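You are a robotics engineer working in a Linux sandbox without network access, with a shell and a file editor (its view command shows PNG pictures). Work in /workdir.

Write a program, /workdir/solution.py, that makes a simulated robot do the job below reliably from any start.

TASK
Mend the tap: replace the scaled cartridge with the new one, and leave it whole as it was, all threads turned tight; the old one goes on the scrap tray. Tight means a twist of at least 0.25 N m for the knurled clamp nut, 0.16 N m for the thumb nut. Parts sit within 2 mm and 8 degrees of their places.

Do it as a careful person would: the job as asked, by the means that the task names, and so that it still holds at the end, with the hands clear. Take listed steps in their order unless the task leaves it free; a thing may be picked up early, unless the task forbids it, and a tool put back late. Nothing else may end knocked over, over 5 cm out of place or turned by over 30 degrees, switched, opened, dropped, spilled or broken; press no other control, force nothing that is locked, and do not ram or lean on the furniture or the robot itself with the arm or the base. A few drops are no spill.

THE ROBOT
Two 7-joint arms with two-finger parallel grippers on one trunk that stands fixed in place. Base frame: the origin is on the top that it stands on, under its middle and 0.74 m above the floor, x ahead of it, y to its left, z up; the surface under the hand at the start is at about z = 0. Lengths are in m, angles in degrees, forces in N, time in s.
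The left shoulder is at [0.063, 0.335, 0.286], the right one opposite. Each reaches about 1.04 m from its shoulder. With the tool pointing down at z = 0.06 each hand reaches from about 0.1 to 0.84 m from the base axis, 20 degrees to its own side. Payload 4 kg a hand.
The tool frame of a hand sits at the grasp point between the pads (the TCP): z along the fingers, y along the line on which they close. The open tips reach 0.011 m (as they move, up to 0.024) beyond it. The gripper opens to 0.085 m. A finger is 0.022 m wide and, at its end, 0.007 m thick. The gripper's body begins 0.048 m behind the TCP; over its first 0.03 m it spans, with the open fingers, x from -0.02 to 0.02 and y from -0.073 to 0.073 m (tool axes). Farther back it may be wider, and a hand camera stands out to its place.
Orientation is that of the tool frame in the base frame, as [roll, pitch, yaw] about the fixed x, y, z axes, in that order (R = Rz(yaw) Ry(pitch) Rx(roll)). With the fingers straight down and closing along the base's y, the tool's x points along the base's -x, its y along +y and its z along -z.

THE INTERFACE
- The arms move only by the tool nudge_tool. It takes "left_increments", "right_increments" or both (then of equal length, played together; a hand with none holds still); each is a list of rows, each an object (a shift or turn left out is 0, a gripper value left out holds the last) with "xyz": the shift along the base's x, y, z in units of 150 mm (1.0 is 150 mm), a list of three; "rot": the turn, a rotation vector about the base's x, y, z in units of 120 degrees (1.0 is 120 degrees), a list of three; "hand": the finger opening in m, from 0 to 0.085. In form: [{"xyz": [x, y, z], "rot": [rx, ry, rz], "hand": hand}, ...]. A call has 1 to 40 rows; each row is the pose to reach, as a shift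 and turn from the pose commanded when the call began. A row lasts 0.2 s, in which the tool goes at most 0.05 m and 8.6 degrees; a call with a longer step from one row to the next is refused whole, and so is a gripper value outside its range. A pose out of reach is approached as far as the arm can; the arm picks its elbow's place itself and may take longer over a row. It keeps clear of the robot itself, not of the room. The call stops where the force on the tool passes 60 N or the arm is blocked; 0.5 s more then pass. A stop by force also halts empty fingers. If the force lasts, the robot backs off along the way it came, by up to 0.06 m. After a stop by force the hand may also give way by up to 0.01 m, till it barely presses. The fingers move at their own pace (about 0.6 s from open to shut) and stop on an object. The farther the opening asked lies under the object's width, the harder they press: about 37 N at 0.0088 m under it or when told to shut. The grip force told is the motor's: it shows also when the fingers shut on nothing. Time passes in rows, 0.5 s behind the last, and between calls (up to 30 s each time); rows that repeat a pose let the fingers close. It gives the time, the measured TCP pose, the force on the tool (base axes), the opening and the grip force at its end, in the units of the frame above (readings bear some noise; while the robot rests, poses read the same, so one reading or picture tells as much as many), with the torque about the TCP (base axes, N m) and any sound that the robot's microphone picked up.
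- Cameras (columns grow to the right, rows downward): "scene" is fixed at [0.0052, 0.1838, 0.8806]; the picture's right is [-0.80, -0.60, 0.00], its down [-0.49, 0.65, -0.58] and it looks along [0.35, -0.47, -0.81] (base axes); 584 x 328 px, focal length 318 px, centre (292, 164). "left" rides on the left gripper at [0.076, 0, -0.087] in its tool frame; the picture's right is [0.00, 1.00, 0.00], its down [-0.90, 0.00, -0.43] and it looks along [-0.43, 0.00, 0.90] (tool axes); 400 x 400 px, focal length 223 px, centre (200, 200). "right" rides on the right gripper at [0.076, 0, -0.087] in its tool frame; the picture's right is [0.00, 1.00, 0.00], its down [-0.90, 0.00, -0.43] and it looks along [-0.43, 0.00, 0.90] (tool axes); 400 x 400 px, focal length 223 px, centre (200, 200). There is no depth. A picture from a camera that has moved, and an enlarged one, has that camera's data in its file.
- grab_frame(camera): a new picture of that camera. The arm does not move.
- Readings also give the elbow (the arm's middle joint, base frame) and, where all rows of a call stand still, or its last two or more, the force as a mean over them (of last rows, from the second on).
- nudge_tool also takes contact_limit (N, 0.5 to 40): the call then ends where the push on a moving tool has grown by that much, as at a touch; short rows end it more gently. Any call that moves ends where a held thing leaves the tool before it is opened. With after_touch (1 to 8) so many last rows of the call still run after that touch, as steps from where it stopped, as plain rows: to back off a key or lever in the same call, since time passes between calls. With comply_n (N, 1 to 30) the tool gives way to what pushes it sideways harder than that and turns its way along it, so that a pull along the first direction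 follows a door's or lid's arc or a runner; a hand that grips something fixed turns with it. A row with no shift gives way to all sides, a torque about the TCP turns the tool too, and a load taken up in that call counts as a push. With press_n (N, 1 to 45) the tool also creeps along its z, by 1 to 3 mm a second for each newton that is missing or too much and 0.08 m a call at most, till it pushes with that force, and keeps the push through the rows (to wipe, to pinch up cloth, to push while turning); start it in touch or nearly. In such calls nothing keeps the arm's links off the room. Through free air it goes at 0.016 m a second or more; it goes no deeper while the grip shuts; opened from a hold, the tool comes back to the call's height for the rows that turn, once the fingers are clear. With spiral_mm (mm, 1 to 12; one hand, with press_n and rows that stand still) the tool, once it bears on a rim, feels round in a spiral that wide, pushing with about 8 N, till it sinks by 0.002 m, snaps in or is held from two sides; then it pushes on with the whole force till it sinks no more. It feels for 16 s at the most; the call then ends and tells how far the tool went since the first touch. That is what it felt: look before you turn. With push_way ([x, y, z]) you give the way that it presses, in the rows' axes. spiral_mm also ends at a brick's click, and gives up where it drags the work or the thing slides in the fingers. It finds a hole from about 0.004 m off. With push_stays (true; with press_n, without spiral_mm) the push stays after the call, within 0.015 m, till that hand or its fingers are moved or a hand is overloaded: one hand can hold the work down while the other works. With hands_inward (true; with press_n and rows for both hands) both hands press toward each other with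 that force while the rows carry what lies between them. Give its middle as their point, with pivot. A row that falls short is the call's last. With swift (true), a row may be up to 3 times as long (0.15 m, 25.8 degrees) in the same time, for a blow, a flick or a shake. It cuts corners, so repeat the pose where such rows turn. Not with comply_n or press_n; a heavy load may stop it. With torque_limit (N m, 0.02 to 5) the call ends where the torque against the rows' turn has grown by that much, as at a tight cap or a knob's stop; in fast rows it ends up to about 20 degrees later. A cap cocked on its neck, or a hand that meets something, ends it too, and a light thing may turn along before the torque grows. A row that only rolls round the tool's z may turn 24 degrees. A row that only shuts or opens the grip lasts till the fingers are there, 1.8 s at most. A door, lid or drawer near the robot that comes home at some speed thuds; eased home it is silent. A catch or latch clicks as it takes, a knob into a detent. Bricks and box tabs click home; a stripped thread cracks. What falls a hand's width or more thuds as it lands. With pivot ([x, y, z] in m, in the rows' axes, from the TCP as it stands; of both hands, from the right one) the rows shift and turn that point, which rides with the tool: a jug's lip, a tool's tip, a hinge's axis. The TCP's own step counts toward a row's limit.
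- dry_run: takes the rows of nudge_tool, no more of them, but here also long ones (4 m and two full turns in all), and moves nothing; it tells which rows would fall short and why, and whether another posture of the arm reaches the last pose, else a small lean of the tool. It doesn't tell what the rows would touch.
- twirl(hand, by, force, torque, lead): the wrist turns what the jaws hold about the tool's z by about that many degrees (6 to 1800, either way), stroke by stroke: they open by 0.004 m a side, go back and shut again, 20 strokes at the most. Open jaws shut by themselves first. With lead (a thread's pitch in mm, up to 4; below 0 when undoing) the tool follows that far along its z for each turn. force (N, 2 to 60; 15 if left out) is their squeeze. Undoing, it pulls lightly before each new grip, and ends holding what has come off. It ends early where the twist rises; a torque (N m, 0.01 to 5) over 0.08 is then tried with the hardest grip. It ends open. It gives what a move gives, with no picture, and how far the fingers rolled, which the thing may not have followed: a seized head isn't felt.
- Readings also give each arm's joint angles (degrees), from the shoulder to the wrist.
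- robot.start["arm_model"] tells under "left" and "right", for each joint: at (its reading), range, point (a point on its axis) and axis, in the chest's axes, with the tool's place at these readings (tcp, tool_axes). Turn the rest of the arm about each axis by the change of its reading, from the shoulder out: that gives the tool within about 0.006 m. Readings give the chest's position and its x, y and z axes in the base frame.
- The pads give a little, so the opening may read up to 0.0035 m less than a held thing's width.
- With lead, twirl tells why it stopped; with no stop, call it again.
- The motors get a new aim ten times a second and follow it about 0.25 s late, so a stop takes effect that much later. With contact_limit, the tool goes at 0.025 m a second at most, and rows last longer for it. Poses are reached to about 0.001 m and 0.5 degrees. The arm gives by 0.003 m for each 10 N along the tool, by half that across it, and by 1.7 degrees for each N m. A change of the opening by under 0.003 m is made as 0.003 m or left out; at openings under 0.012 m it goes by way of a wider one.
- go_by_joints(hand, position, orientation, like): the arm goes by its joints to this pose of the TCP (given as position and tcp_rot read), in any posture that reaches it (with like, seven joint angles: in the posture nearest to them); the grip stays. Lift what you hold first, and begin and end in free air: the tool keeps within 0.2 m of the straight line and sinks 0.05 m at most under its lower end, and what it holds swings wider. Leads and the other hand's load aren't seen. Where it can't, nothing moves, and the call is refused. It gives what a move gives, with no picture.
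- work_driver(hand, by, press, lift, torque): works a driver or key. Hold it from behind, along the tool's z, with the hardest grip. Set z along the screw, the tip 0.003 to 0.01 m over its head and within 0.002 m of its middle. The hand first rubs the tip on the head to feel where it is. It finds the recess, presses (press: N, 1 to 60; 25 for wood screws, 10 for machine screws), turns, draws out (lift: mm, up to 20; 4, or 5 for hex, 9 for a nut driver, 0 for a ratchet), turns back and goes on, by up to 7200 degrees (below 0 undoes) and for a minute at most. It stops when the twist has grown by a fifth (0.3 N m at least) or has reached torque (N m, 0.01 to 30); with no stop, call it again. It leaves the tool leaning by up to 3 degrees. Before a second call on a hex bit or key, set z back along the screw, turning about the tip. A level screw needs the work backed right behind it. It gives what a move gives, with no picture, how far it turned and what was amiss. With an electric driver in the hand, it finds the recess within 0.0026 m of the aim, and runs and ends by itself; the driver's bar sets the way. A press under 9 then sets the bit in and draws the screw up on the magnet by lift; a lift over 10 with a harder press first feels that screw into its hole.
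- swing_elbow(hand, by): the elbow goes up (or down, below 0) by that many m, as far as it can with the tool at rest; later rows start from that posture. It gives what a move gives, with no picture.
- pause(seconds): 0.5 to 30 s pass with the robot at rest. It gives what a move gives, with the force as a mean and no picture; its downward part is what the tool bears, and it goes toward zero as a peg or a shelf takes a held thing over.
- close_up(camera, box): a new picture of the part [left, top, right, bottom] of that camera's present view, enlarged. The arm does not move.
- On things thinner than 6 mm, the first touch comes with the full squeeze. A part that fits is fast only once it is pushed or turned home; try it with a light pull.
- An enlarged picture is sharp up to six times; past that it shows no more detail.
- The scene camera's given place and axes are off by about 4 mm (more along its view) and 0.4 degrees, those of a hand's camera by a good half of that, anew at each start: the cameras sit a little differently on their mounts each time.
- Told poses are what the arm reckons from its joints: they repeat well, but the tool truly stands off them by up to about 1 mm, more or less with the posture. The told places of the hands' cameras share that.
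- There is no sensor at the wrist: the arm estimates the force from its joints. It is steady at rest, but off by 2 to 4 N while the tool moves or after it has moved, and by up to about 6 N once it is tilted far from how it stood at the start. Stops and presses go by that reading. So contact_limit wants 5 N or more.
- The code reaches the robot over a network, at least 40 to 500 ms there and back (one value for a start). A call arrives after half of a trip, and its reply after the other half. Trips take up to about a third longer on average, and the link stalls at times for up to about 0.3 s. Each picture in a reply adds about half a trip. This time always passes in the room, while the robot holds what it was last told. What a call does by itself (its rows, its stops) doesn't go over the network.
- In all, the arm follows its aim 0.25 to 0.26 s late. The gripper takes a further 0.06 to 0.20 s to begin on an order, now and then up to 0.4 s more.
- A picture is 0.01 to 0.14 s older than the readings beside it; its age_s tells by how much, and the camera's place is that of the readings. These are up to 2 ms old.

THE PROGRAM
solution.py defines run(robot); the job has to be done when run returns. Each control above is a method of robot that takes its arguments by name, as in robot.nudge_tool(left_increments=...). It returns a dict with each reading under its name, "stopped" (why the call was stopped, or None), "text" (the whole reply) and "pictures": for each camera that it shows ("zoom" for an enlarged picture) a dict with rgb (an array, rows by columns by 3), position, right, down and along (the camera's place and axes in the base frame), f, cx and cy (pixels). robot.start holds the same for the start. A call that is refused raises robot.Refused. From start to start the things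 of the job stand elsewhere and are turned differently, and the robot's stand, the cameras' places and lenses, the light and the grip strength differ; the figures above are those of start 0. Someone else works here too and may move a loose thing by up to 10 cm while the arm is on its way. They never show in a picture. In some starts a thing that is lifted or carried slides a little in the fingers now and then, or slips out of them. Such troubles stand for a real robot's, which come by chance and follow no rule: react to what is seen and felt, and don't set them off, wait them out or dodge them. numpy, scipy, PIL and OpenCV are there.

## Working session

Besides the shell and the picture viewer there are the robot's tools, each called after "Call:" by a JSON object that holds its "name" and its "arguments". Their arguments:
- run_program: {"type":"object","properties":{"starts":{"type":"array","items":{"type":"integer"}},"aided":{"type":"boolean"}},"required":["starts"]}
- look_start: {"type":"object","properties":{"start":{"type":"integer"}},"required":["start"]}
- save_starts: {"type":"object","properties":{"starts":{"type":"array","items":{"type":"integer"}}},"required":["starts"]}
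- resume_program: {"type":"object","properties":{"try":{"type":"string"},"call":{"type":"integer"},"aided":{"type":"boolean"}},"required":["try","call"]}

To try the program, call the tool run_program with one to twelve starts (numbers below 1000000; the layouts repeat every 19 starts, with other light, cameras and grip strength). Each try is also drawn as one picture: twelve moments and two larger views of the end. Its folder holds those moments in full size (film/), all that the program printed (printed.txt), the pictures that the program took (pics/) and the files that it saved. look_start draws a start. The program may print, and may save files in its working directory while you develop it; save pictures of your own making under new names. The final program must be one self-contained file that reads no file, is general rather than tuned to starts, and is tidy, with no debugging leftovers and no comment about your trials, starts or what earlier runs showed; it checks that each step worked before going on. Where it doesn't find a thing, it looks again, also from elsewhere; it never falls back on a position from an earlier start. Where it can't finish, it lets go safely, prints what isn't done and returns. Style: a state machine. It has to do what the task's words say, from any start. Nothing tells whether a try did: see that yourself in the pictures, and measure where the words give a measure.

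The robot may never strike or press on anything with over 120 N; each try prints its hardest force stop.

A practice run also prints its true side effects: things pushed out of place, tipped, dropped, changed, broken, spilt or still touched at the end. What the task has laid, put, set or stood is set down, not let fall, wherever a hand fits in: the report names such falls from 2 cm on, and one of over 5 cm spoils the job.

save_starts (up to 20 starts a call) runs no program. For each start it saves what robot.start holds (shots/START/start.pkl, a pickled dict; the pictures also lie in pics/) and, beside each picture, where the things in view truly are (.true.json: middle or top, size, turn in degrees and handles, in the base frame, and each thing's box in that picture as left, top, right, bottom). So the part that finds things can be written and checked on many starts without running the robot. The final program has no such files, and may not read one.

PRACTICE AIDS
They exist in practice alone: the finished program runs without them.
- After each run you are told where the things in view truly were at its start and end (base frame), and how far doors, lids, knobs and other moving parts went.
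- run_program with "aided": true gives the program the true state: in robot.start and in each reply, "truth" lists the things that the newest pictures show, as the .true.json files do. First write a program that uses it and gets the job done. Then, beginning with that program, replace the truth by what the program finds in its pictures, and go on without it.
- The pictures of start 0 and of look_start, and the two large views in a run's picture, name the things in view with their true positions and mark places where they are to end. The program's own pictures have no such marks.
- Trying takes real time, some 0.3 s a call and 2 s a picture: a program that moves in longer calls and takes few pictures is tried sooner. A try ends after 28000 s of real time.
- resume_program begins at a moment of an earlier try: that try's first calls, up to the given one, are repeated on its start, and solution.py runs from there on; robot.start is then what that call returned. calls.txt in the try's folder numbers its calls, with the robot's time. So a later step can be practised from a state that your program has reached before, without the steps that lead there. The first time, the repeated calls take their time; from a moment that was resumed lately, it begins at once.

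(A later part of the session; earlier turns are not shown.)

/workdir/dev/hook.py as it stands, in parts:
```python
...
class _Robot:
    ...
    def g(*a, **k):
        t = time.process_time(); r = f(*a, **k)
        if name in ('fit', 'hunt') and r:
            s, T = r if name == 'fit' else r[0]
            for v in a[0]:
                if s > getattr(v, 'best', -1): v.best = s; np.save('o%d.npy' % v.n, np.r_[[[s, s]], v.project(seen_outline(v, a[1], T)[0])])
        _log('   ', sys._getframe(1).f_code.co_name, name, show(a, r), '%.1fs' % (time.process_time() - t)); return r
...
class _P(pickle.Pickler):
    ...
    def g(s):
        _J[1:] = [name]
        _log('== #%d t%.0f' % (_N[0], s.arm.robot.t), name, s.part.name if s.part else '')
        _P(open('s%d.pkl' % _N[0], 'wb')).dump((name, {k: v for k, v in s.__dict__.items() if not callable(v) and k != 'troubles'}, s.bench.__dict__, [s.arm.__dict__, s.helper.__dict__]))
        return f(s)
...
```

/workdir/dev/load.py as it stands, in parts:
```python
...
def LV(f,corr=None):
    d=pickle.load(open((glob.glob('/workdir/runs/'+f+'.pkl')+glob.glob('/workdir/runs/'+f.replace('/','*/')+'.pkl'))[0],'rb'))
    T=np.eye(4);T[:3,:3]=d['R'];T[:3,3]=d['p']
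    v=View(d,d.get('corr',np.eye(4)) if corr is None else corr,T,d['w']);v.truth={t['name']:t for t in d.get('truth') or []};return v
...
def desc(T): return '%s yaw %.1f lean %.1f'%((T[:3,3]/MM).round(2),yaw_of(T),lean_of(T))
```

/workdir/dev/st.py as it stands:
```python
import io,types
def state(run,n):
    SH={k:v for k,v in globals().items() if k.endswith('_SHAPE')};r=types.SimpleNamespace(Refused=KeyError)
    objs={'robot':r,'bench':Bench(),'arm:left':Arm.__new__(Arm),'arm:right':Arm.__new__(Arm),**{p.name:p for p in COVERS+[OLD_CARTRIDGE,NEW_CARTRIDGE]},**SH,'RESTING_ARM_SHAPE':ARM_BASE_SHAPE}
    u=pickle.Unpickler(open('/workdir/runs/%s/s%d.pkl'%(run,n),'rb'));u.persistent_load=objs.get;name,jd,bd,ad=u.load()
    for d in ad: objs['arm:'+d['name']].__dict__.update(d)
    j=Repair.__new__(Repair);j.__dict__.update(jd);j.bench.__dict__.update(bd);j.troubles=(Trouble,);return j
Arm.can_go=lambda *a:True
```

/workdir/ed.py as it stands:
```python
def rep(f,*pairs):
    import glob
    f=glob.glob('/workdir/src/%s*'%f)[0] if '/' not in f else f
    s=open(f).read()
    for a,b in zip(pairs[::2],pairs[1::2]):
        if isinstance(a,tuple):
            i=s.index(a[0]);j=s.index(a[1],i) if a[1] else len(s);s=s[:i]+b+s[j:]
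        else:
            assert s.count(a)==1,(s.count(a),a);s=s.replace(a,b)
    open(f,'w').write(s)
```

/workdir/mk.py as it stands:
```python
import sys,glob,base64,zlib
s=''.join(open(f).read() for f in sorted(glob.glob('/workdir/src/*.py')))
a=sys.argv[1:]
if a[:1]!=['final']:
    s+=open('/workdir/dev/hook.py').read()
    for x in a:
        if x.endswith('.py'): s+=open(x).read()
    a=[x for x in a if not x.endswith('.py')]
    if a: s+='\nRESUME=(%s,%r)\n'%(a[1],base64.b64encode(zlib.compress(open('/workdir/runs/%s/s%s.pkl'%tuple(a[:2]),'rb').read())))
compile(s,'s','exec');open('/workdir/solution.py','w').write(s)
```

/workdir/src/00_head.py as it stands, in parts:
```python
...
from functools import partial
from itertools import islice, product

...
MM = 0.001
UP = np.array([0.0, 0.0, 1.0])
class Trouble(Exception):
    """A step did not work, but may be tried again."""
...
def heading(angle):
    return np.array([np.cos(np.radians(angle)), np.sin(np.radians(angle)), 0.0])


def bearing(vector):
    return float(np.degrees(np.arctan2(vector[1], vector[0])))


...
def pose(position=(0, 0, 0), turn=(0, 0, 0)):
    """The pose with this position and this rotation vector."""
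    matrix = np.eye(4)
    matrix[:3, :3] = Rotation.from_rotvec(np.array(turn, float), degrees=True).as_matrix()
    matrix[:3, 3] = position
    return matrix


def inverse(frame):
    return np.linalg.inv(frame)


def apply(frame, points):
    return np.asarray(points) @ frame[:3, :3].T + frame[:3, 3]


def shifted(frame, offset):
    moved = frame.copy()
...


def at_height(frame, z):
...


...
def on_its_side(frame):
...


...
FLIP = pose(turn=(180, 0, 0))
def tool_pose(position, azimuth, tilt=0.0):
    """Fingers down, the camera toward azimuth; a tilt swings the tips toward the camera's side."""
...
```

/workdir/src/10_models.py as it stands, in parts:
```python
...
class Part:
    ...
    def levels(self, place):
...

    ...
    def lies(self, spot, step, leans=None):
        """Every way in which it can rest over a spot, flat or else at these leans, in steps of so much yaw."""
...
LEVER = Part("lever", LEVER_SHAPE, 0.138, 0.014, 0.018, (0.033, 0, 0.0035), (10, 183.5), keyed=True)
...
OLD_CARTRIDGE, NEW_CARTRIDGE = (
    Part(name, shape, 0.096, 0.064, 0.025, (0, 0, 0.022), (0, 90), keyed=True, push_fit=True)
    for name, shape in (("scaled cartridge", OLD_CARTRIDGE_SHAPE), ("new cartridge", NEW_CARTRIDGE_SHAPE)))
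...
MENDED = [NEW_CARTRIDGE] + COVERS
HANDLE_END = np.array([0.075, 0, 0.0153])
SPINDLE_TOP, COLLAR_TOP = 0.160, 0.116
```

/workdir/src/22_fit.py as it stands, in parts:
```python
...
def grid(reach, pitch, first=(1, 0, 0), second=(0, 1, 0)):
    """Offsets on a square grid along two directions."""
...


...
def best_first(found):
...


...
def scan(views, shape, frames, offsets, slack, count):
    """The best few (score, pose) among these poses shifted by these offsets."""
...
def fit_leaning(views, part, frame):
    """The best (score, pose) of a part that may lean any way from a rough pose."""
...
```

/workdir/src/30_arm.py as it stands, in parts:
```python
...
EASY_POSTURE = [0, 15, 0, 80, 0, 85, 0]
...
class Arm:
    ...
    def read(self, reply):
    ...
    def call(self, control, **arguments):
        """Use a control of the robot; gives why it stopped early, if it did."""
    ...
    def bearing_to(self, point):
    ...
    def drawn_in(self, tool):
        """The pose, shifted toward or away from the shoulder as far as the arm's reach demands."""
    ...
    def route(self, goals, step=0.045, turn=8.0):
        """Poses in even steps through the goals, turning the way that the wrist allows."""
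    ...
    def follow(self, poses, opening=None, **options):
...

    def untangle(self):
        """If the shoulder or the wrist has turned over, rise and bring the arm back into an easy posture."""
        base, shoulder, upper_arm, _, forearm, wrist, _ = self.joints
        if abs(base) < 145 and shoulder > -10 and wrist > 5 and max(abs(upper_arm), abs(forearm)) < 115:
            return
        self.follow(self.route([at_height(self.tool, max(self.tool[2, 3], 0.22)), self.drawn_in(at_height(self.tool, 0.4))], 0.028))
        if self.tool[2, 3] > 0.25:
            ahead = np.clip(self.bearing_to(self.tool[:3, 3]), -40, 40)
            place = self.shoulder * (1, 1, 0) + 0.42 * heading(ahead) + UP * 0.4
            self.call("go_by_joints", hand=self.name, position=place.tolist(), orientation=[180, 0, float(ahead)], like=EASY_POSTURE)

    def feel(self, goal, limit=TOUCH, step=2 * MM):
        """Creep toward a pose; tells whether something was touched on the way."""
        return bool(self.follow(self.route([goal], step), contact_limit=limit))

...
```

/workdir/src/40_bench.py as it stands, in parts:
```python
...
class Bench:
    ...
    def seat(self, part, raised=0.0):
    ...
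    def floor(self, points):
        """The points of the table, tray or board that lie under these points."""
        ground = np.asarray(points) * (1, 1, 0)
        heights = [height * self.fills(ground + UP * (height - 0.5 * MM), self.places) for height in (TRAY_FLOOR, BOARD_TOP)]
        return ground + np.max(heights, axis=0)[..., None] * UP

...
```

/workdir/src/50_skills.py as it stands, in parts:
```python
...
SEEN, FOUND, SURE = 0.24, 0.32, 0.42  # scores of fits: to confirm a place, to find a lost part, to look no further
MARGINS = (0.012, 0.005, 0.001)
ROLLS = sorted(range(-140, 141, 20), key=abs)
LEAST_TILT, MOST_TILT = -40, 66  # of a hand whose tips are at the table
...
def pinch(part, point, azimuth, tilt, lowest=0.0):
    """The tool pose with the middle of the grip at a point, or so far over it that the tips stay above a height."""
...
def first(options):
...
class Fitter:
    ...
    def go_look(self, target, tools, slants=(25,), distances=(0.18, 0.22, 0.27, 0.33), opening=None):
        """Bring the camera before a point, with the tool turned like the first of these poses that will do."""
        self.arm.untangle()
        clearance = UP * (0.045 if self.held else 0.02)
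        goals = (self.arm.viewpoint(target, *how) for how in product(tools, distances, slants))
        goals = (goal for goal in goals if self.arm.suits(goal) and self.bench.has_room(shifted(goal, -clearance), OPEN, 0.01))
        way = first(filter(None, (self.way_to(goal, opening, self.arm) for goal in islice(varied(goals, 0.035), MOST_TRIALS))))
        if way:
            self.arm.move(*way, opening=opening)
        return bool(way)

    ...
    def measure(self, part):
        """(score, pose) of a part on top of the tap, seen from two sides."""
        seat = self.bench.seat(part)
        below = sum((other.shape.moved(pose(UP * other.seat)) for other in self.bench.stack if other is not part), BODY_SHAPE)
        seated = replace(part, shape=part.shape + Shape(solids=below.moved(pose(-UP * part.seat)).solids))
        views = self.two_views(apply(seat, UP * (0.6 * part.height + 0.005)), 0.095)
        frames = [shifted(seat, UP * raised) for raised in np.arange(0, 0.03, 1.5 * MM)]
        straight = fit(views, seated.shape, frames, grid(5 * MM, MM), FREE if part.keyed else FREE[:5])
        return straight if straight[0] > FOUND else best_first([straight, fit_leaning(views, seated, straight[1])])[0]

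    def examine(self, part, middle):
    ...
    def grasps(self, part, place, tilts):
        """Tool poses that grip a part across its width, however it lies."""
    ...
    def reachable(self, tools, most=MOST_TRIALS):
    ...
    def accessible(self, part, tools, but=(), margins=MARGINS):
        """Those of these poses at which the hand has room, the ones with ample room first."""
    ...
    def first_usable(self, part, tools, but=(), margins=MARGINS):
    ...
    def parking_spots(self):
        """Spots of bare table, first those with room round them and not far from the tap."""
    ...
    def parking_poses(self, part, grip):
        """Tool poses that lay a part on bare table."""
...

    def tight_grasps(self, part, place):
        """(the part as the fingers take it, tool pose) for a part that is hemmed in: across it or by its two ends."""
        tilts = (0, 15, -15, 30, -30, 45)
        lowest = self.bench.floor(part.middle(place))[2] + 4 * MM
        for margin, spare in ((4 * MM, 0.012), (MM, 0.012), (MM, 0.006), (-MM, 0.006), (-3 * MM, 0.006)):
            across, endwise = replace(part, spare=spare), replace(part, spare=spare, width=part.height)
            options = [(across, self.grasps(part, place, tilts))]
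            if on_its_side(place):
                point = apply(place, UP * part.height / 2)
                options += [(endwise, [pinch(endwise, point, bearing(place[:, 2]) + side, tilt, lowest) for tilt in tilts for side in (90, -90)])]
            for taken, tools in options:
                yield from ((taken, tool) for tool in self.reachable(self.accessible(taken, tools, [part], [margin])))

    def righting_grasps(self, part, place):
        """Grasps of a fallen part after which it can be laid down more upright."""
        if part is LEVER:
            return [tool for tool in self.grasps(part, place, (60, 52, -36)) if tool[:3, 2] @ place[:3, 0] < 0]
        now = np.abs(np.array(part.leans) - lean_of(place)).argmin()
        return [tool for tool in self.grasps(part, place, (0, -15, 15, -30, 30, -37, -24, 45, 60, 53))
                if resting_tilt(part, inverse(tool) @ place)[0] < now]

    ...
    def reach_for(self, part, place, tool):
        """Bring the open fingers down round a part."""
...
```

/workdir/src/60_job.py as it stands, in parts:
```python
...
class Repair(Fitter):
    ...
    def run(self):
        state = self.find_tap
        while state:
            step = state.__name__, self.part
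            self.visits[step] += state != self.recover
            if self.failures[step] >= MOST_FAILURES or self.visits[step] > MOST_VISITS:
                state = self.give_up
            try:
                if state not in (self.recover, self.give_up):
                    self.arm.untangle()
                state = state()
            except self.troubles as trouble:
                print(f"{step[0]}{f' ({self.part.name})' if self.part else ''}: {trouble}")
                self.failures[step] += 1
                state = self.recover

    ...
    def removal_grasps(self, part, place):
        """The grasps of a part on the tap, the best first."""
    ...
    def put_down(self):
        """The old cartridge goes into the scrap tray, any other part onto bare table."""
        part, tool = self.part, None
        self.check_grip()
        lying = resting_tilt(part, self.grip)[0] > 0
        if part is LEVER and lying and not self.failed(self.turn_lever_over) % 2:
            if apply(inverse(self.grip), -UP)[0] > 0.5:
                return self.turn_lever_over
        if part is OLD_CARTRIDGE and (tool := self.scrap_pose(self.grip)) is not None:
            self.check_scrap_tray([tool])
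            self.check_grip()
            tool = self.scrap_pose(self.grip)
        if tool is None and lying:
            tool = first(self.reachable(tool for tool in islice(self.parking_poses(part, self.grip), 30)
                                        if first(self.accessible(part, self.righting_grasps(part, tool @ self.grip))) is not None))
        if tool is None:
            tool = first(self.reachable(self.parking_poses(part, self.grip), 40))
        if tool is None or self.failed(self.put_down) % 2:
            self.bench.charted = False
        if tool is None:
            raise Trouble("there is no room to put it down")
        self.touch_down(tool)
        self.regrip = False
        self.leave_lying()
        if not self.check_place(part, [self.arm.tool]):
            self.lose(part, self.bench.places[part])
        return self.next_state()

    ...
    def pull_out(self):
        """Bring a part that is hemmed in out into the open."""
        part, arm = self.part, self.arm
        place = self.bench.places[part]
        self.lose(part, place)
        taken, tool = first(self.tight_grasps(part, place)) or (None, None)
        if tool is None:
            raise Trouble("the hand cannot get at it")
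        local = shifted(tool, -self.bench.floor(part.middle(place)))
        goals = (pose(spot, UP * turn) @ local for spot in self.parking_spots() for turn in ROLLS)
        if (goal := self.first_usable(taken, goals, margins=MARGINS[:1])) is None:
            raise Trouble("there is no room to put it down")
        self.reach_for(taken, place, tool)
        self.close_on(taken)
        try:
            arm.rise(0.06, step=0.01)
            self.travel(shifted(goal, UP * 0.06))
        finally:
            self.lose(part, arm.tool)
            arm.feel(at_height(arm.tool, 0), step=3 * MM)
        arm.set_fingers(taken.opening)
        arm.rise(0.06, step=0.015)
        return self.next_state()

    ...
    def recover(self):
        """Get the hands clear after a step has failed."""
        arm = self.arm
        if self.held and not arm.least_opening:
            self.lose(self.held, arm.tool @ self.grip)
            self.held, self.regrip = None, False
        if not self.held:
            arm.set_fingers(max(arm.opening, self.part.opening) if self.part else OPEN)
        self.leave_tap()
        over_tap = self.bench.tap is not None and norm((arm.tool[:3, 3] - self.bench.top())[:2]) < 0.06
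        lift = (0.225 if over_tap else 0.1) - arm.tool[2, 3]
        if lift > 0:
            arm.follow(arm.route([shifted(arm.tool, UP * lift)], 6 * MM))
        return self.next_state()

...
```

View /workdir/v/a.png

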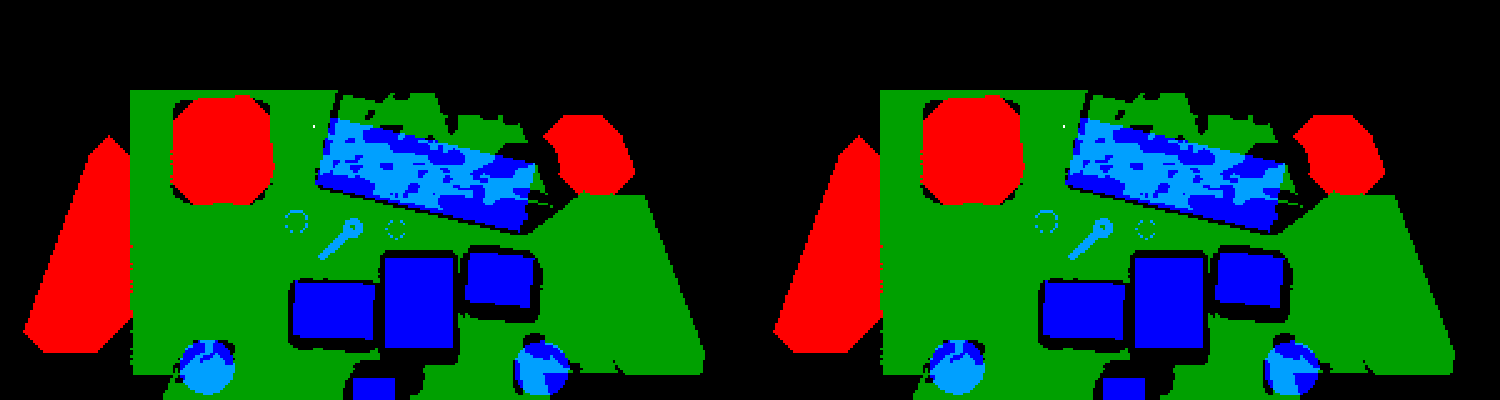

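```bash
cd /workdir && cat > /tmp/e.py <<'EOF'
import sys; sys.path.insert(0,'/workdir')
from ed import rep
rep('40', "(height - 0.5 * MM)", "(height - 1.8 * MM)")
rep('30',
("    def untangle(self):", "    def feel("),
'''    def tangled(self):
        """Whether the shoulder or the wrist has turned over."""
        base, shoulder, upper_arm, _, forearm, wrist, _ = self.joints
        return abs(base) > 145 or shoulder < -10 or max(abs(upper_arm), abs(forearm)) > 115 or wrist < 0

    def untangle(self):
        """Rise, stretch the wrist and bring the arm back into an easy posture, if it has left it."""
        if self.tangled():
            self.follow(self.route([at_height(self.tool, max(self.tool[2, 3], 0.22)), self.drawn_in(at_height(self.tool, 0.4))], 0.028))
        if self.tangled() and self.tool[2, 3] > 0.25:
            ahead = np.clip(self.bearing_to(self.tool[:3, 3]), -40, 40)
            down = tool_pose(self.shoulder * (1, 1, 0) + 0.38 * heading(ahead) + UP * 0.4, ahead)
            level = tool_pose(self.wrist(down), ahead, 75) @ pose(UP * self.hand_length, UP * 90)
            for tool, like in ((level, self.joints), (level, EASY_POSTURE), (down, EASY_POSTURE)):
                angles = Rotation.from_matrix(tool[:3, :3]).as_euler("xyz", degrees=True)
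                with suppress(self.robot.Refused):
                    self.call("go_by_joints", hand=self.name, position=tool[:3, 3].tolist(), orientation=angles.tolist(), like=list(like))

''')
rep('50',
'''        return straight if straight[0] > FOUND else best_first([straight, fit_leaning(views, seated, straight[1])])[0]
''',
'''        if straight[0] > FOUND:
            return straight
        offsets = np.vstack([grid(0.036, 4 * MM) + UP * raised for raised in np.arange(0, 0.032, 4 * MM)])
        toppled = scan(views, part.shape, part.lies(seat[:3, 3], 20, range(10, 180, 20)), offsets, 2 * MM, 3)
        return best_first([straight] + [fit_leaning(views, seated, frame) for _, frame in [straight, *toppled]])[0]
''',
("    def tight_grasps(self, part, place):", "    def righting_grasps("),
'''    def tight_grasps(self, part, place):
        """(the part as the fingers take it, tool pose) for a part that is hemmed in: as usual, by its ends or by its hub."""
        tilts = (0, 15, -15, 30, -30, 45)
        middle = apply(place, UP * part.height / 2)
        lowest = max(self.bench.floor(middle)[2], part.levels(place).min()) + 3 * MM
        ways = [(part, self.grasps(part, place, tilts))]
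        if on_its_side(place) or part is LEVER:
            width, axis, sides = (part.height, 2, (90, -90)) if on_its_side(place) else (HUB_WIDTH, 0, (0, 180, 35, -35, 145, -145))
            taken = replace(part, width=width)
            ways.append((taken, [pinch(taken, middle, bearing(place[:, axis]) + side, tilt, lowest) for tilt, side in product(tilts, sides)]))
        for (margin, spare), (taken, tools) in product(SQUEEZES, ways):
            taken = replace(taken, spare=spare)
            yield from ((taken, tool) for tool in self.reachable(self.accessible(taken, tools, [part], [margin])))

    def can_right(self, part, place):
        return first(self.accessible(part, self.righting_grasps(part, place), margins=MARGINS[:1])) is not None

''',
"ROLLS = sorted(", "SQUEEZES = np.array([(4, 12), (1, 12), (1, 6), (-1, 6), (-3, 6)]) * MM  # margin round the hand, spare opening\nROLLS = sorted(",
'''        self.arm.untangle()
        clearance''', '''        if not self.held:
            self.arm.untangle()
        clearance''')
rep('10', "HANDLE_END = np.array([0.075, 0, 0.0153])", "HANDLE_END, HUB_WIDTH = np.array([0.075, 0, 0.0153]), 0.0388")
rep('60',
'''            tool = first(self.reachable(tool for tool in islice(self.parking_poses(part, self.grip), 30)
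                                        if first(self.accessible(part, self.righting_grasps(part, tool @ self.grip))) is not None))
''',
'''            tools = islice(self.parking_poses(part, self.grip), 100)
            tool = first(self.reachable(tool for tool in tools if self.can_right(part, tool @ self.grip)))
''',
("        local = shifted(tool, -self.bench.floor", "            raise Trouble(\"there is no room to put it down\")\n        self.reach_for(taken"),
'''        local, grip = shifted(tool, -self.bench.floor(part.middle(place))), inverse(tool) @ place
        goals = (pose(spot, UP * turn) @ local for spot in self.parking_spots() for turn in ROLLS)
        goals = list(islice(self.accessible(taken, goals, margins=MARGINS[:1]), 100))
        handy = (goal for goal in goals if self.can_right(part, goal @ grip))
        if (goal := first(chain(self.reachable(handy), self.reachable(goals)))) is None:
''',
'''                if state not in (self.recover, self.give_up):
''', '''                if state not in (self.recover, self.give_up) and (self.failures[step] or not self.held):
''')
rep('00', "import islice, product", "import chain, islice, product")
EOF
python /tmp/e.py && python mk.py && cat > /tmp/f.py <<'EOF'
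exec(open('/workdir/dev/load.py').read());exec(open('/workdir/dev/st.py').read());import time
j=state('036_start38',314);j.two_views=lambda *a:[LV('036_start38/p49'),LV('036_start38/p50')];t=time.time();s,T=j.measure(NEW_CARTRIDGE);print(s,desc(T),time.time()-t)
j.bench.stack.append(NEW_CARTRIDGE);j.part=NEW_CARTRIDGE;g=j.first_usable(NEW_CARTRIDGE,j.removal_grasps(NEW_CARTRIDGE,T),['tap']);print(g is not None and desc(g@FLIP))
j=state('036_start42',445);T=j.bench.places[LEVER];g=first(j.tight_grasps(LEVER,T));print(g and (g[0].width,g[0].spare,desc(g[1]@FLIP)))
for r,n in (('036_start42',445),('036_start39',870)):
    j=state(r,n);t=time.time()
    def rf(*a): print(desc(sys._getframe(1).f_locals['goal']@FLIP),time.time()-t);raise KeyError
    j.reach_for=rf
    try: j.pull_out()
    except KeyError: pass
    except Trouble as e: print(e)
EOF
python /tmp/f.py; grep "^==" runs/036_start55/log.txt | tail -14 | head -6
```

```text
0.4901141510977183 [ 316.79 -134.87  128.39] yaw -178.1 lean 92.7 12.581137895584106
[ 286.88 -136.71  143.05] yaw 3.5 lean 0.0
== #409 t743 fasten clamp nut
== #431 t858 fetch dome cover
== #444 t874 set_on dome cover
== #447 t878 recover dome cover
== #448 t879 search dome cover
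== #457 t891 fetch dome coverTraceback (most recent call last):
  File "/tmp/f.py", line 4, in <module>
    j=state('036_start42',445);T=j.bench.places[LEVER];g=first(j.tight_grasps(LEVER,T));print(g and (g[0].width,g[0].spare,desc(g[1]@FLIP)))
                                 ~~~~~~~~~~~~~~^^^^^^^
KeyError: Part(name='lever', shape=Shape(points=array([[ 0.0921, -0.0064,  0.0201],
       [ 0.0921, -0.0051,  0.0201],
       [ 0.0921, -0.0038,  0.0201],
       ...,
       [ 0.029 ,  0.0019,  0.0145],
       [ 0.0297,  0.0024,  0.0146],
       [ 0.0301,  0.0032,  0.0146]], shape=(720, 3)), tangents=array([[0.    , 1.    , 0.    ],
       [0.    , 1.    , 0.    ],
       [0.    , 1.    , 0.    ],
       ...,
       [0.8613, 0.5   , 0.0905],
       [0.6393, 0.766 , 0.0672],
       [0.3401, 0.9397, 0.0358]], shape=(720, 3)), silhouettes=[<function turned.<locals>.flanks at 0x7fa62a930a40>], solids=[<function Shape.without.<locals>.<lambda> at 0x7fa62a930b80>, <function Shape.moved.<locals>.<lambda> at 0x7fa62a930900>], paints=[('pale red', array([[ 0.0288, -0.004 ,  0.0145],
       [ 0.0276, -0.003 ,  0.0144],
       [ 0.0268, -0.0043,  0.0143],
       [ 0.0282, -0.0049,  0.0144]])), ('pale blue', array([[0.0288, 0.004 , 0.0145],
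       [0.0276, 0.005 , 0.0144],
       [0.0268, 0.0037, 0.0143],
       [0.0282, 0.0031, 0.0144]]))]), seat=0.138, height=0.014, width=0.018, grip=(0.033, 0, 0.0035), leans=(10, 183.5), ride=0.0, keyed=True, push_fit=False, pitch=0.0, torque=0.0, spare=0.016)
```

```bash
cd /workdir && ls && wc -l src/*.py && cat mk.py && cat src/60_job.py
```

```text
cl.sh
dev
ed.py
lg.sh
mk.py
mont.py
pics
pv.py
runs
shots
solution.py
src
start0
tools_list.py
v
  107 src/00_head.py
  227 src/10_models.py
  132 src/20_view.py
  164 src/22_fit.py
   50 src/25_dots.py
  200 src/30_arm.py
  109 src/40_bench.py
  440 src/50_skills.py
  483 src/60_job.py
 1912 total
import sys,glob,base64,zlib
s=''.join(open(f).read() for f in sorted(glob.glob('/workdir/src/*.py')))
a=sys.argv[1:]
if a[:1]!=['final']:
    s+=open('/workdir/dev/hook.py').read()
    for x in a:
        if x.endswith('.py'): s+=open(x).read()
    a=[x for x in a if not x.endswith('.py')]
    if a: s+='\nRESUME=(%s,%r)\n'%(a[1],base64.b64encode(zlib.compress(open('/workdir/runs/%s/s%s.pkl'%tuple(a[:2]),'rb').read())))
compile(s,'s','exec');open('/workdir/solution.py','w').write(s)
# ---------------------------------------------------------------- the job

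CALIBRATION_VIEWS = (  # roll, tilt, distance, slant
    (110, 0, 0.18, -3), (90, 0, 0.23, 45), (50, 25, 0.27, 25), (0, 0, 0.18, 25), (0, 20, 0.2, -3),
    (-40, -15, 0.2, 25), (-70, 0, 0.18, -3), (-90, 0, 0.23, 45), (-130, 0, 0.18, 20))
SURVEY_LINES = (0.36, 0.44, 0.28)  # how far ahead the table is surveyed, one for each attempt
STROKE = 240.0  # of the wrist, to undo a nut
MOST_FAILURES, MOST_VISITS = 5, 16  # of one state with one part


class Repair(Fitter):
    """The state machine. Each state is a method that gives the state to follow, or None at the end."""

    def __init__(self, robot):
        super().__init__(robot)
        self.troubles = (Trouble, robot.Refused)
        self.part = None  # the part that the present state deals with
        self.loose = False  # whether the topmost part on the tap has yet to be fastened
        self.askew = None  # the pose of the topmost part, if it has to come off again
        self.regrip = False  # whether the held part is to be put down and taken anew
        self.missing = {}  # the parts to look for, with where they were last
        self.failures, self.visits = Counter(), Counter()

    def run(self):
        state = self.find_tap
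        while state:
            step = state.__name__, self.part
            self.visits[step] += state != self.recover
            if self.failures[step] >= MOST_FAILURES or self.visits[step] > MOST_VISITS:
                state = self.give_up
            try:
                if state not in (self.recover, self.give_up) and (self.failures[step] or not self.held):
                    self.arm.untangle()
                state = state()
            except self.troubles as trouble:
                print(f"{step[0]}{f' ({self.part.name})' if self.part else ''}: {trouble}")
                self.failures[step] += 1
                state = self.recover

    def failed(self, state):
        return self.failures[state.__name__, self.part]

    def choose(self, state, part=None):
        self.part = part
        return state

    def next_state(self):
        """The state that the bench, as it is now, calls for."""
        bench, stack = self.bench, self.bench.stack
        if bench.tap is None:
            return self.choose(self.find_tap)
        if not bench.charted:
            return self.choose(self.chart)
        wanted = first(MENDED[len(stack):]) if bench.in_scrap_tray(OLD_CARTRIDGE) else OLD_CARTRIDGE
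        if self.held:
            ready = self.held is wanted and wanted in MENDED and not self.regrip
            return self.choose(self.set_on if ready else self.put_down, self.held)
        if self.missing:
            return self.choose(self.search, first(self.missing))
        if OLD_CARTRIDGE in stack or self.askew is not None:
            stray = first(part for part in COVERS if part in bench.places and self.in_helpers_way(bench.places[part][:3, 3]))
            if stray and self.failures["take_off", stack[-1]] > self.visits["fetch", stray]:
                return self.choose(self.fetch, stray)
            return self.choose(self.take_off, stack[-1])
        if self.loose:
            return self.choose(self.fasten, stack[-1])
        return self.choose(self.fetch if wanted else self.inspect, wanted)

    def lose(self, part, last):
        """Note that a part is not known to be where it was."""
        self.missing[part] = last[:3, 3]
        self.bench.places.pop(part, None)
        if part in self.bench.stack:
            self.bench.stack.remove(part)
            self.askew, self.loose = None, False

    # ---- getting to know the bench

    def find_tap(self):
        self.rest(self.helper)
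        views = self.survey(SURVEY_LINES[(self.visits["find_tap", None] - 1) % 3])
        frames = [frame for x, y in product((0.2, 0.4, 0.6), (-0.4, -0.2, 0, 0.2, 0.4))
                  for frame in yawed(pose((x, y, 0)), range(90, 270, 9))]
        for _, tap in distinct(hunt(views, WHOLE_TAP_SHAPE, frames, grid(0.1, 9 * MM), 6 * MM, 9, 16), 0.02)[:3]:
            near = apply(tap, DOTS.mean(0) + UP * LEVER.seat)
            self.travel(self.arm.drawn_in(self.arm.viewpoint(near, self.upright_tools(near)[0], 0.33)), within=0.02)
            if lever_dots(self.arm.look(near, 0.1), near) is not None:
                break
        else:
            raise Trouble("the tap was not found")
        frames = [frame @ pose((-0.22, 0, 0)) for frame in yawed(tap, range(-48, 49, 4))]
        score, leaflet = hunt(views, LEAFLET_SHAPE, frames, grid(0.16, 0.012), 8 * MM, 4)[0]
        if score > 0.2:
            self.bench.fixtures["leaflet"] = LEAFLET_SHAPE, leaflet
        self.arm, self.helper = sorted((self.arm, self.helper), key=lambda arm: abs(norm(tap[:2, 3] - arm.shoulder[:2]) - 0.53))
        self.rest(self.helper)
        self.bench.tap = tap
        return self.calibrate

    def calibrate(self):
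        """Find how the camera sits on its mount, from views of the lever's dots."""
        arm, bench = self.arm, self.bench
        near = apply(bench.seat(LEVER), DOTS.mean(0))
        sightings = []
        try:
            for roll, tilt, distance, slant in CALIBRATION_VIEWS:
                tools = self.upright_tools(near, [roll + 7 * self.failed(self.calibrate)], [tilt])
                if self.go_look(near, tools, [slant], [distance], OPEN):
                    view = arm.look(near, 0.07)
                    sightings += [(view, pixels) for pixels in [lever_dots(view, near)] if pixels is not None]
        finally:
            tap, bench.tap = bench.tap, None
        if len(sightings) < 4:
            raise Trouble("the dots on the lever were not found")
        correction, dots, misfit = camera_correction(sightings, near)
        if misfit > 0.4 * MM:
            raise Trouble("the views of the lever disagree")
        arm.correction, bench.tap = correction, shifted(tap, dots.mean(0) - near)
        return self.next_state()

    def chart(self):
        """Find the trays and the bare parts of the table."""
        bench = self.bench
        views = self.survey(SURVEY_LINES[self.failed(self.chart) % 3])
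        self.find_tray("spares tray", SPARES_TRAY_SHAPE, views, bench.top(), 0.3)
        if not self.find_tray("scrap tray", SCRAP_TRAY_SHAPE, views, bench.top(), 0.3):
            raise Trouble("the scrap tray was not found")
        bench.chart(views)
        if NEW_CARTRIDGE not in [self.held, *bench.stack, *bench.places, *self.missing]:
            self.lose(NEW_CARTRIDGE, bench.fixtures.get("spares tray", (None, bench.tap))[1])
        bench.charted = True
        return self.next_state()

    def search(self):
        """Look for a part: on the tap if it was last there, then on the table in ever wider circles."""
        part, bench, last = self.part, self.bench, self.missing[self.part]
        if norm((last - bench.top())[:2]) < 0.06:
            self.locate_tap([], opening=OPEN)
            score, place = self.measure(part)
            if score > FOUND:
                bench.stack.append(part)
                self.askew = place
                del self.missing[part]
                return self.next_state()
        attempt = self.failed(self.search)
        tiles = sorted(grid(0.6, 0.2) + 0.07 * attempt * heading(45), key=norm)
        spots = [spot for spot in last * (1, 1, 0) + np.array(tiles[:9 + 8 * attempt]) if spot[0] > -0.05]
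        best = 0, None
        for sighting in (sighting for spot in spots for sighting in self.look_round(part, spot)):
            best = best_first([best, sighting])[0]
            if best[0] > SURE:
                break
        if best[0] < max(FOUND - 0.03 * attempt, SEEN):
            bench.charted = False
            raise Trouble("it was not found")
        bench.places[part] = best[1]
        del self.missing[part]
        return self.next_state()

    # ---- taking apart

    def take_off(self):
        part, arm, bench = self.part, self.arm, self.bench
        if self.askew is None:
            self.locate_tap(self.removal_grasps(part, bench.seat(part))[:1], opening=part.opening)
        place = bench.seat(part) if self.askew is None else self.askew
        tool = self.first_usable(part, self.removal_grasps(part, place), ["tap"])
        if tool is None:
            raise Trouble("the hand cannot get at it")
        try:
            self.reach_for(part, place, tool)
            if part.pitch:
                arm.move(tool, within=0.5 * MM)
            self.close_on(part)
            grip = inverse(arm.tool) @ place
            if part.pitch:
                self.unscrew(part, tool)
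            elif not self.comes_along():
                self.steady_tap()
            arm.move(shifted(arm.tool, UP * 0.02), step=2 * MM, within=5 * MM)
        except self.troubles:
            self.lose(part, place)
            raise
        self.askew, self.loose = None, False
        self.now_holding(part, grip)
        arm.rise(max((SPINDLE_TOP if bench.stack else COLLAR_TOP) + 0.012 - (arm.tool @ grip)[2, 3], 2 * MM), step=0.01)
        self.leave_tap()
        return self.next_state()

    def removal_grasps(self, part, place):
        """The grasps of a part on the tap, the best first."""
        if part is LEVER:
            return self.grasps(part, place, (-10, 0, 10, -20, 20))
        tools = self.grasps(part, place, [0])
        if part.pitch:
            return sorted(tools, key=lambda tool: abs(self.arm.roll(tool) + STROKE / 2))
        holds = list(islice(self.holding_poses(tools), self.failed(self.take_off) + 1))
        if not holds:
            return tools
        gap = partial(gap_between, holds[-1])
        tools.sort(key=gap, reverse=True)
        if part is OLD_CARTRIDGE and not self.failed(self.take_off):
            for tilt in (0, 10, 20):
                tool = max(self.grasps(part, place, [tilt]), key=gap, default=None)
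                if tool is not None and gap(tool) > MARGINS[0] and self.serves(part, inverse(tool) @ place):
                    return [tool] + tools
        return tools

    def serves(self, part, grip):
        """Whether a part that is gripped like this can be brought to its goal."""
        return (self.scrap_pose(grip, ample=True) if part is OLD_CARTRIDGE else self.mounting_pose(part, grip)) is not None

    def unscrew(self, part, tool):
        """Turn the gripped nut back stroke by stroke, until a light pull takes it along."""
        arm = self.arm
        if self.askew is not None and self.comes_along():
            return
        for stroke in range(1, 14):
            if arm.twist(STROKE, 8, 0.7, part.pitch):
                raise Trouble("it turns too hard")
            if self.comes_along():
                return
            arm.set_fingers(part.opening)
            arm.move(shifted(tool, UP * min(stroke * STROKE / 360 * part.pitch * MM, part.ride)), within=0.5 * MM)
            self.close_on(part)
        raise Trouble("it does not come off its thread")

    def put_down(self):
        """The old cartridge goes into the scrap tray, any other part onto bare table."""
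        part, tool = self.part, None
        self.check_grip()
        lying = resting_tilt(part, self.grip)[0] > 0
        if part is LEVER and lying and not self.failed(self.turn_lever_over) % 2:
            if apply(inverse(self.grip), -UP)[0] > 0.5:
                return self.turn_lever_over
        if part is OLD_CARTRIDGE and (tool := self.scrap_pose(self.grip)) is not None:
            self.check_scrap_tray([tool])
            self.check_grip()
            tool = self.scrap_pose(self.grip)
        if tool is None and lying:
            tools = islice(self.parking_poses(part, self.grip), 100)
            tool = first(self.reachable(tool for tool in tools if self.can_right(part, tool @ self.grip)))
        if tool is None:
            tool = first(self.reachable(self.parking_poses(part, self.grip), 40))
        if tool is None or self.failed(self.put_down) % 2:
            self.bench.charted = False
        if tool is None:
            raise Trouble("there is no room to put it down")
        self.touch_down(tool)
        self.regrip = False
        self.leave_lying()
        if not self.check_place(part, [self.arm.tool]):
            self.lose(part, self.bench.places[part])
        return self.next_state()

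    # ---- putting together

    def fetch(self):
        part, bench = self.part, self.bench
        if part is LEVER and on_its_side(bench.places[part]):
            return self.tip_lever_over
        if (tool := self.fetching_grasp(part)) is None:
            return self.pull_out
        try:
            if not self.check_place(part, [tool], (5, 25)):
                raise Trouble("it is not where it was")
            if (tool := self.fetching_grasp(part)) is None:
                return self.pull_out
            self.reach_for(part, bench.places[part], tool)
            self.close_on(part)
        except self.troubles:
            self.lose(part, bench.places[part])
            raise
        self.now_holding(part, inverse(self.arm.tool) @ bench.places[part])
        self.arm.rise(0.04, step=0.015)
        return self.next_state()

    def fetching_grasp(self, part):
        """A grasp with which a part can be brought to its goal, or stood up, or at least be moved; else None."""
        place = self.bench.places[part]
        tilts = np.roll((0, 10, 20, 26, 35, -10, -20, -30, 45, 55, 63), 1 - self.visits["fetch", part] if part is OLD_CARTRIDGE else 0)
        tools = self.grasps(part, place, tilts)
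        if lean_of(place) < 45:
            best = first(tool for tool in self.reachable(self.accessible(part, tools), 60) if self.serves(part, inverse(tool) @ place))
        else:
            best = self.first_usable(part, self.righting_grasps(part, place))
        if best is None or self.failed(self.fetch) > 1:
            best = self.first_usable(part, tools[self.failed(self.fetch):] + tools)
        return best

    def pull_out(self):
        """Bring a part that is hemmed in out into the open."""
        part, arm = self.part, self.arm
        place = self.bench.places[part]
        self.lose(part, place)
        taken, tool = first(self.tight_grasps(part, place)) or (None, None)
        if tool is None:
            raise Trouble("the hand cannot get at it")
        local, grip = shifted(tool, -self.bench.floor(part.middle(place))), inverse(tool) @ place
        goals = (pose(spot, UP * turn) @ local for spot in self.parking_spots() for turn in ROLLS)
        goals = list(islice(self.accessible(taken, goals, margins=MARGINS[:1]), 100))
        handy = (goal for goal in goals if self.can_right(part, goal @ grip))
        if (goal := first(chain(self.reachable(handy), self.reachable(goals)))) is None:
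            raise Trouble("there is no room to put it down")
        self.reach_for(taken, place, tool)
        self.close_on(taken)
        try:
            arm.rise(0.06, step=0.01)
            self.travel(shifted(goal, UP * 0.06))
        finally:
            self.lose(part, arm.tool)
            arm.feel(at_height(arm.tool, 0), step=3 * MM)
        arm.set_fingers(taken.opening)
        arm.rise(0.06, step=0.015)
        return self.next_state()

    def tip_lever_over(self):
        """Push a lever that stands on its edge over onto its underside."""
        place, nothing = self.bench.places[LEVER], replace(LEVER, width=0, spare=0)
        way = -heading(bearing(place[:, 2]))
        point = place[:3, 3] - 0.032 * way + UP * (0.011 + PAD)
        tools = [pinch(nothing, point, bearing(way) + side, tilt) for tilt in (0, 25, -25) for side in (90, -90, 0, 180)]
        tool = self.first_usable(nothing, tools, [LEVER])
        if tool is None:
            return self.pull_out
        self.travel(shifted(tool, UP * 0.03), 0.0)
        self.lose(LEVER, place)
        if not self.arm.feel(tool, step=4 * MM):
            self.arm.feel(shifted(tool, 0.04 * way), step=3 * MM)
        self.arm.rise(0.05)
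        return self.next_state()

    def turn_lever_over(self):
        """Swing a lever that is held upside down past the vertical, rest its hub on the table and lay it down."""
        facing = np.sign(self.grip[1, 1])
        point = apply(inverse(self.grip), UP * (tip_reach(LEVER.width) - PAD))
        flat = pose(turn=(0, LEVER.leans[0], 0))
        last_grip = inverse(pinch(LEVER, apply(flat, point), 90 + 90 * facing, 0, -1)) @ flat
        first_tilt = 78 if facing > 0 else -58
        raised = abs(wrap(upright_tilt(self.grip) - first_tilt)) + LEVER.leans[0]
        hinge = pose((-0.0194, 0, 0))
        for last in islice(self.parking_poses(LEVER, last_grip), 60):
            place = at_height(last @ last_grip @ hinge, 0)
            arc = [pinch(LEVER, apply(place @ pose(turn=(0, -raised * share, 0)) @ inverse(hinge), point),
                         azimuth_of(last), first_tilt * share, 2 * MM) for share in np.linspace(1, 0, 25)]
            if all(self.has_access(LEVER, tool, MARGINS[1]) for tool in arc[::8]) and self.arm.reaches(*arc[::8]):
                break
        else:
            raise Trouble("there is no room to turn it over")
        self.touch_down(arc[0])
        self.arm.follow(arc[1:], contact_limit=30)
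        self.grip, self.regrip = last_grip, False
        self.lose(LEVER, self.arm.tool @ last_grip)
        self.let_go()
        return self.next_state()

    def set_on(self):
        part, arm, bench = self.part, self.arm, self.bench
        tool = self.mounting_pose(part, self.grip)
        if tool is not None:
            self.locate_tap([tool], (2,))
            self.check_grip()
            tool = self.mounting_pose(part, self.grip)
        self.regrip = tool is None or self.failed(self.set_on) % 2 == 1
        if tool is None:
            return self.next_state()
        above = shifted(tool, UP * ((SPINDLE_TOP if bench.stack else COLLAR_TOP) + 7 * MM - part.seat - part.ride))
        self.travel(shifted(above, UP * 0.012))
        arm.move(above, within=0.25 * MM)
        arm.feel(shifted(tool, -UP * (part.ride + 3 * MM)))
        if arm.tool[2, 3] - tool[2, 3] > 2.5 * MM:
            arm.press(12, spiral_mm=3)
        if arm.tool[2, 3] - tool[2, 3] > 2.5 * MM:
            raise Trouble("it does not go on")
        if part.push_fit:
            arm.press(15)
        bench.stack.append(part)
        self.loose, self.regrip = True, False
        self.let_go()
        return self.next_state()

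    def fasten(self):
        """Screw or press the topmost part home, and see that it is there."""
        part, seat = self.part, self.bench.seat(self.part)
        if self.failed(self.fasten):
            self.locate_tap([], opening=OPEN)
            seat = self.bench.seat(part)
        try:
            if part.pitch:
                self.screw_down(part, seat)
            elif part is DOME:
                self.press_home(seat)
            score, place = self.measure(part)
            off = inverse(seat) @ place
            if score < SEEN or off[2, 3] > 1.5 * MM or lean_of(off) > 6 or (part.keyed and abs(yaw_of(off)) > 6):
                raise Trouble("it is not home")
        except self.troubles:
            self.lose(part, seat)
            raise
        self.loose = False
        return self.next_state()

    def screw_down(self, part, seat):
        arm = self.arm
        tool = pinch(part, apply(seat, part.grip + UP * PAD), arm.bearing_to(seat[:3, 3]) + 80, 0)
        self.reach_for(part, shifted(seat, UP * part.ride), shifted(tool, UP * part.ride))
        stops = 0
        for _ in range(8):
            stopped = arm.call("twirl", hand=arm.name, by=540, lead=part.pitch, force=30, torque=part.torque)
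            stops = stops + 1 if "torque" in stopped else 0
            arm.move(shifted(tool, UP * np.clip(arm.tool[2, 3] - tool[2, 3], 0, part.ride)), within=0.5 * MM)
            if stopped:
                self.close_on(part)
                tight = arm.twist(-10, 0.35, part.torque) or stops == 4  # a weak grip slips on a tight nut
                arm.set_fingers(part.opening)
                if tight:
                    return arm.rise(0.05, step=0.015)
        raise Trouble("it does not get tight")

    def press_home(self, seat):
        """Press the dome down with a finger tip on either side of the spindle."""
        arm, opening = self.arm, 0.0215
        tool = tool_pose(apply(seat, UP * (DOME.height + tip_reach(opening))), azimuth_of(arm.tool))
        self.travel(shifted(tool, UP * 0.04), opening, within=0.4 * MM)
        arm.feel(shifted(tool, -UP * 3 * MM), step=3 * MM)
        if arm.miss(tool) < 6 * MM:
            arm.press(45)
        arm.set_fingers(0.04)
        arm.rise(0.045, step=0.015)

    # ---- the end, and trouble

    def inspect(self):
        """See that the old cartridge is still in the scrap tray, and clear the hands."""
        self.check_scrap_tray([])
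        if not self.check_place(OLD_CARTRIDGE, []):
            self.lose(OLD_CARTRIDGE, self.bench.places[OLD_CARTRIDGE])
        if not self.bench.in_scrap_tray(OLD_CARTRIDGE):
            return self.next_state()
        self.rest(self.arm)
        print("The tap is mended.")
        return None

    def recover(self):
        """Get the hands clear after a step has failed."""
        arm = self.arm
        if self.held and not arm.least_opening:
            self.lose(self.held, arm.tool @ self.grip)
            self.held, self.regrip = None, False
        if not self.held:
            arm.set_fingers(max(arm.opening, self.part.opening) if self.part else OPEN)
        self.leave_tap()
        over_tap = self.bench.tap is not None and norm((arm.tool[:3, 3] - self.bench.top())[:2]) < 0.06
        lift = (0.225 if over_tap else 0.1) - arm.tool[2, 3]
        if lift > 0:
            arm.follow(arm.route([shifted(arm.tool, UP * lift)], 6 * MM))
        return self.next_state()

    def give_up(self):
        """Put down what is held, clear the hands and tell what is left to do."""
        def lower_and_let_go():
            if self.held:
                self.arm.feel(at_height(self.arm.tool, 0), step=4 * MM)
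                self.let_go()

        def park():
            if self.held and (tool := first(self.reachable(self.parking_poses(self.held, self.grip)))) is not None:
                self.touch_down(tool)
                self.leave_lying()

        for step in (self.leave_tap, park, lower_and_let_go, lambda: self.rest(self.arm)):
            with suppress(*self.troubles):
                step()
        stack = [] if OLD_CARTRIDGE in self.bench.stack else self.bench.stack
        fitted = len(stack) - (self.loose or self.askew is not None) if stack else 0
        undone = [f"fit the {part.name}" for part in MENDED[fitted:]]
        if not self.bench.in_scrap_tray(OLD_CARTRIDGE):
            undone.insert(0, "bring the scaled cartridge to the scrap tray")
        print("Not done:", "; ".join(undone) or "the last check")


def run(robot):
    Repair(robot).run()
```

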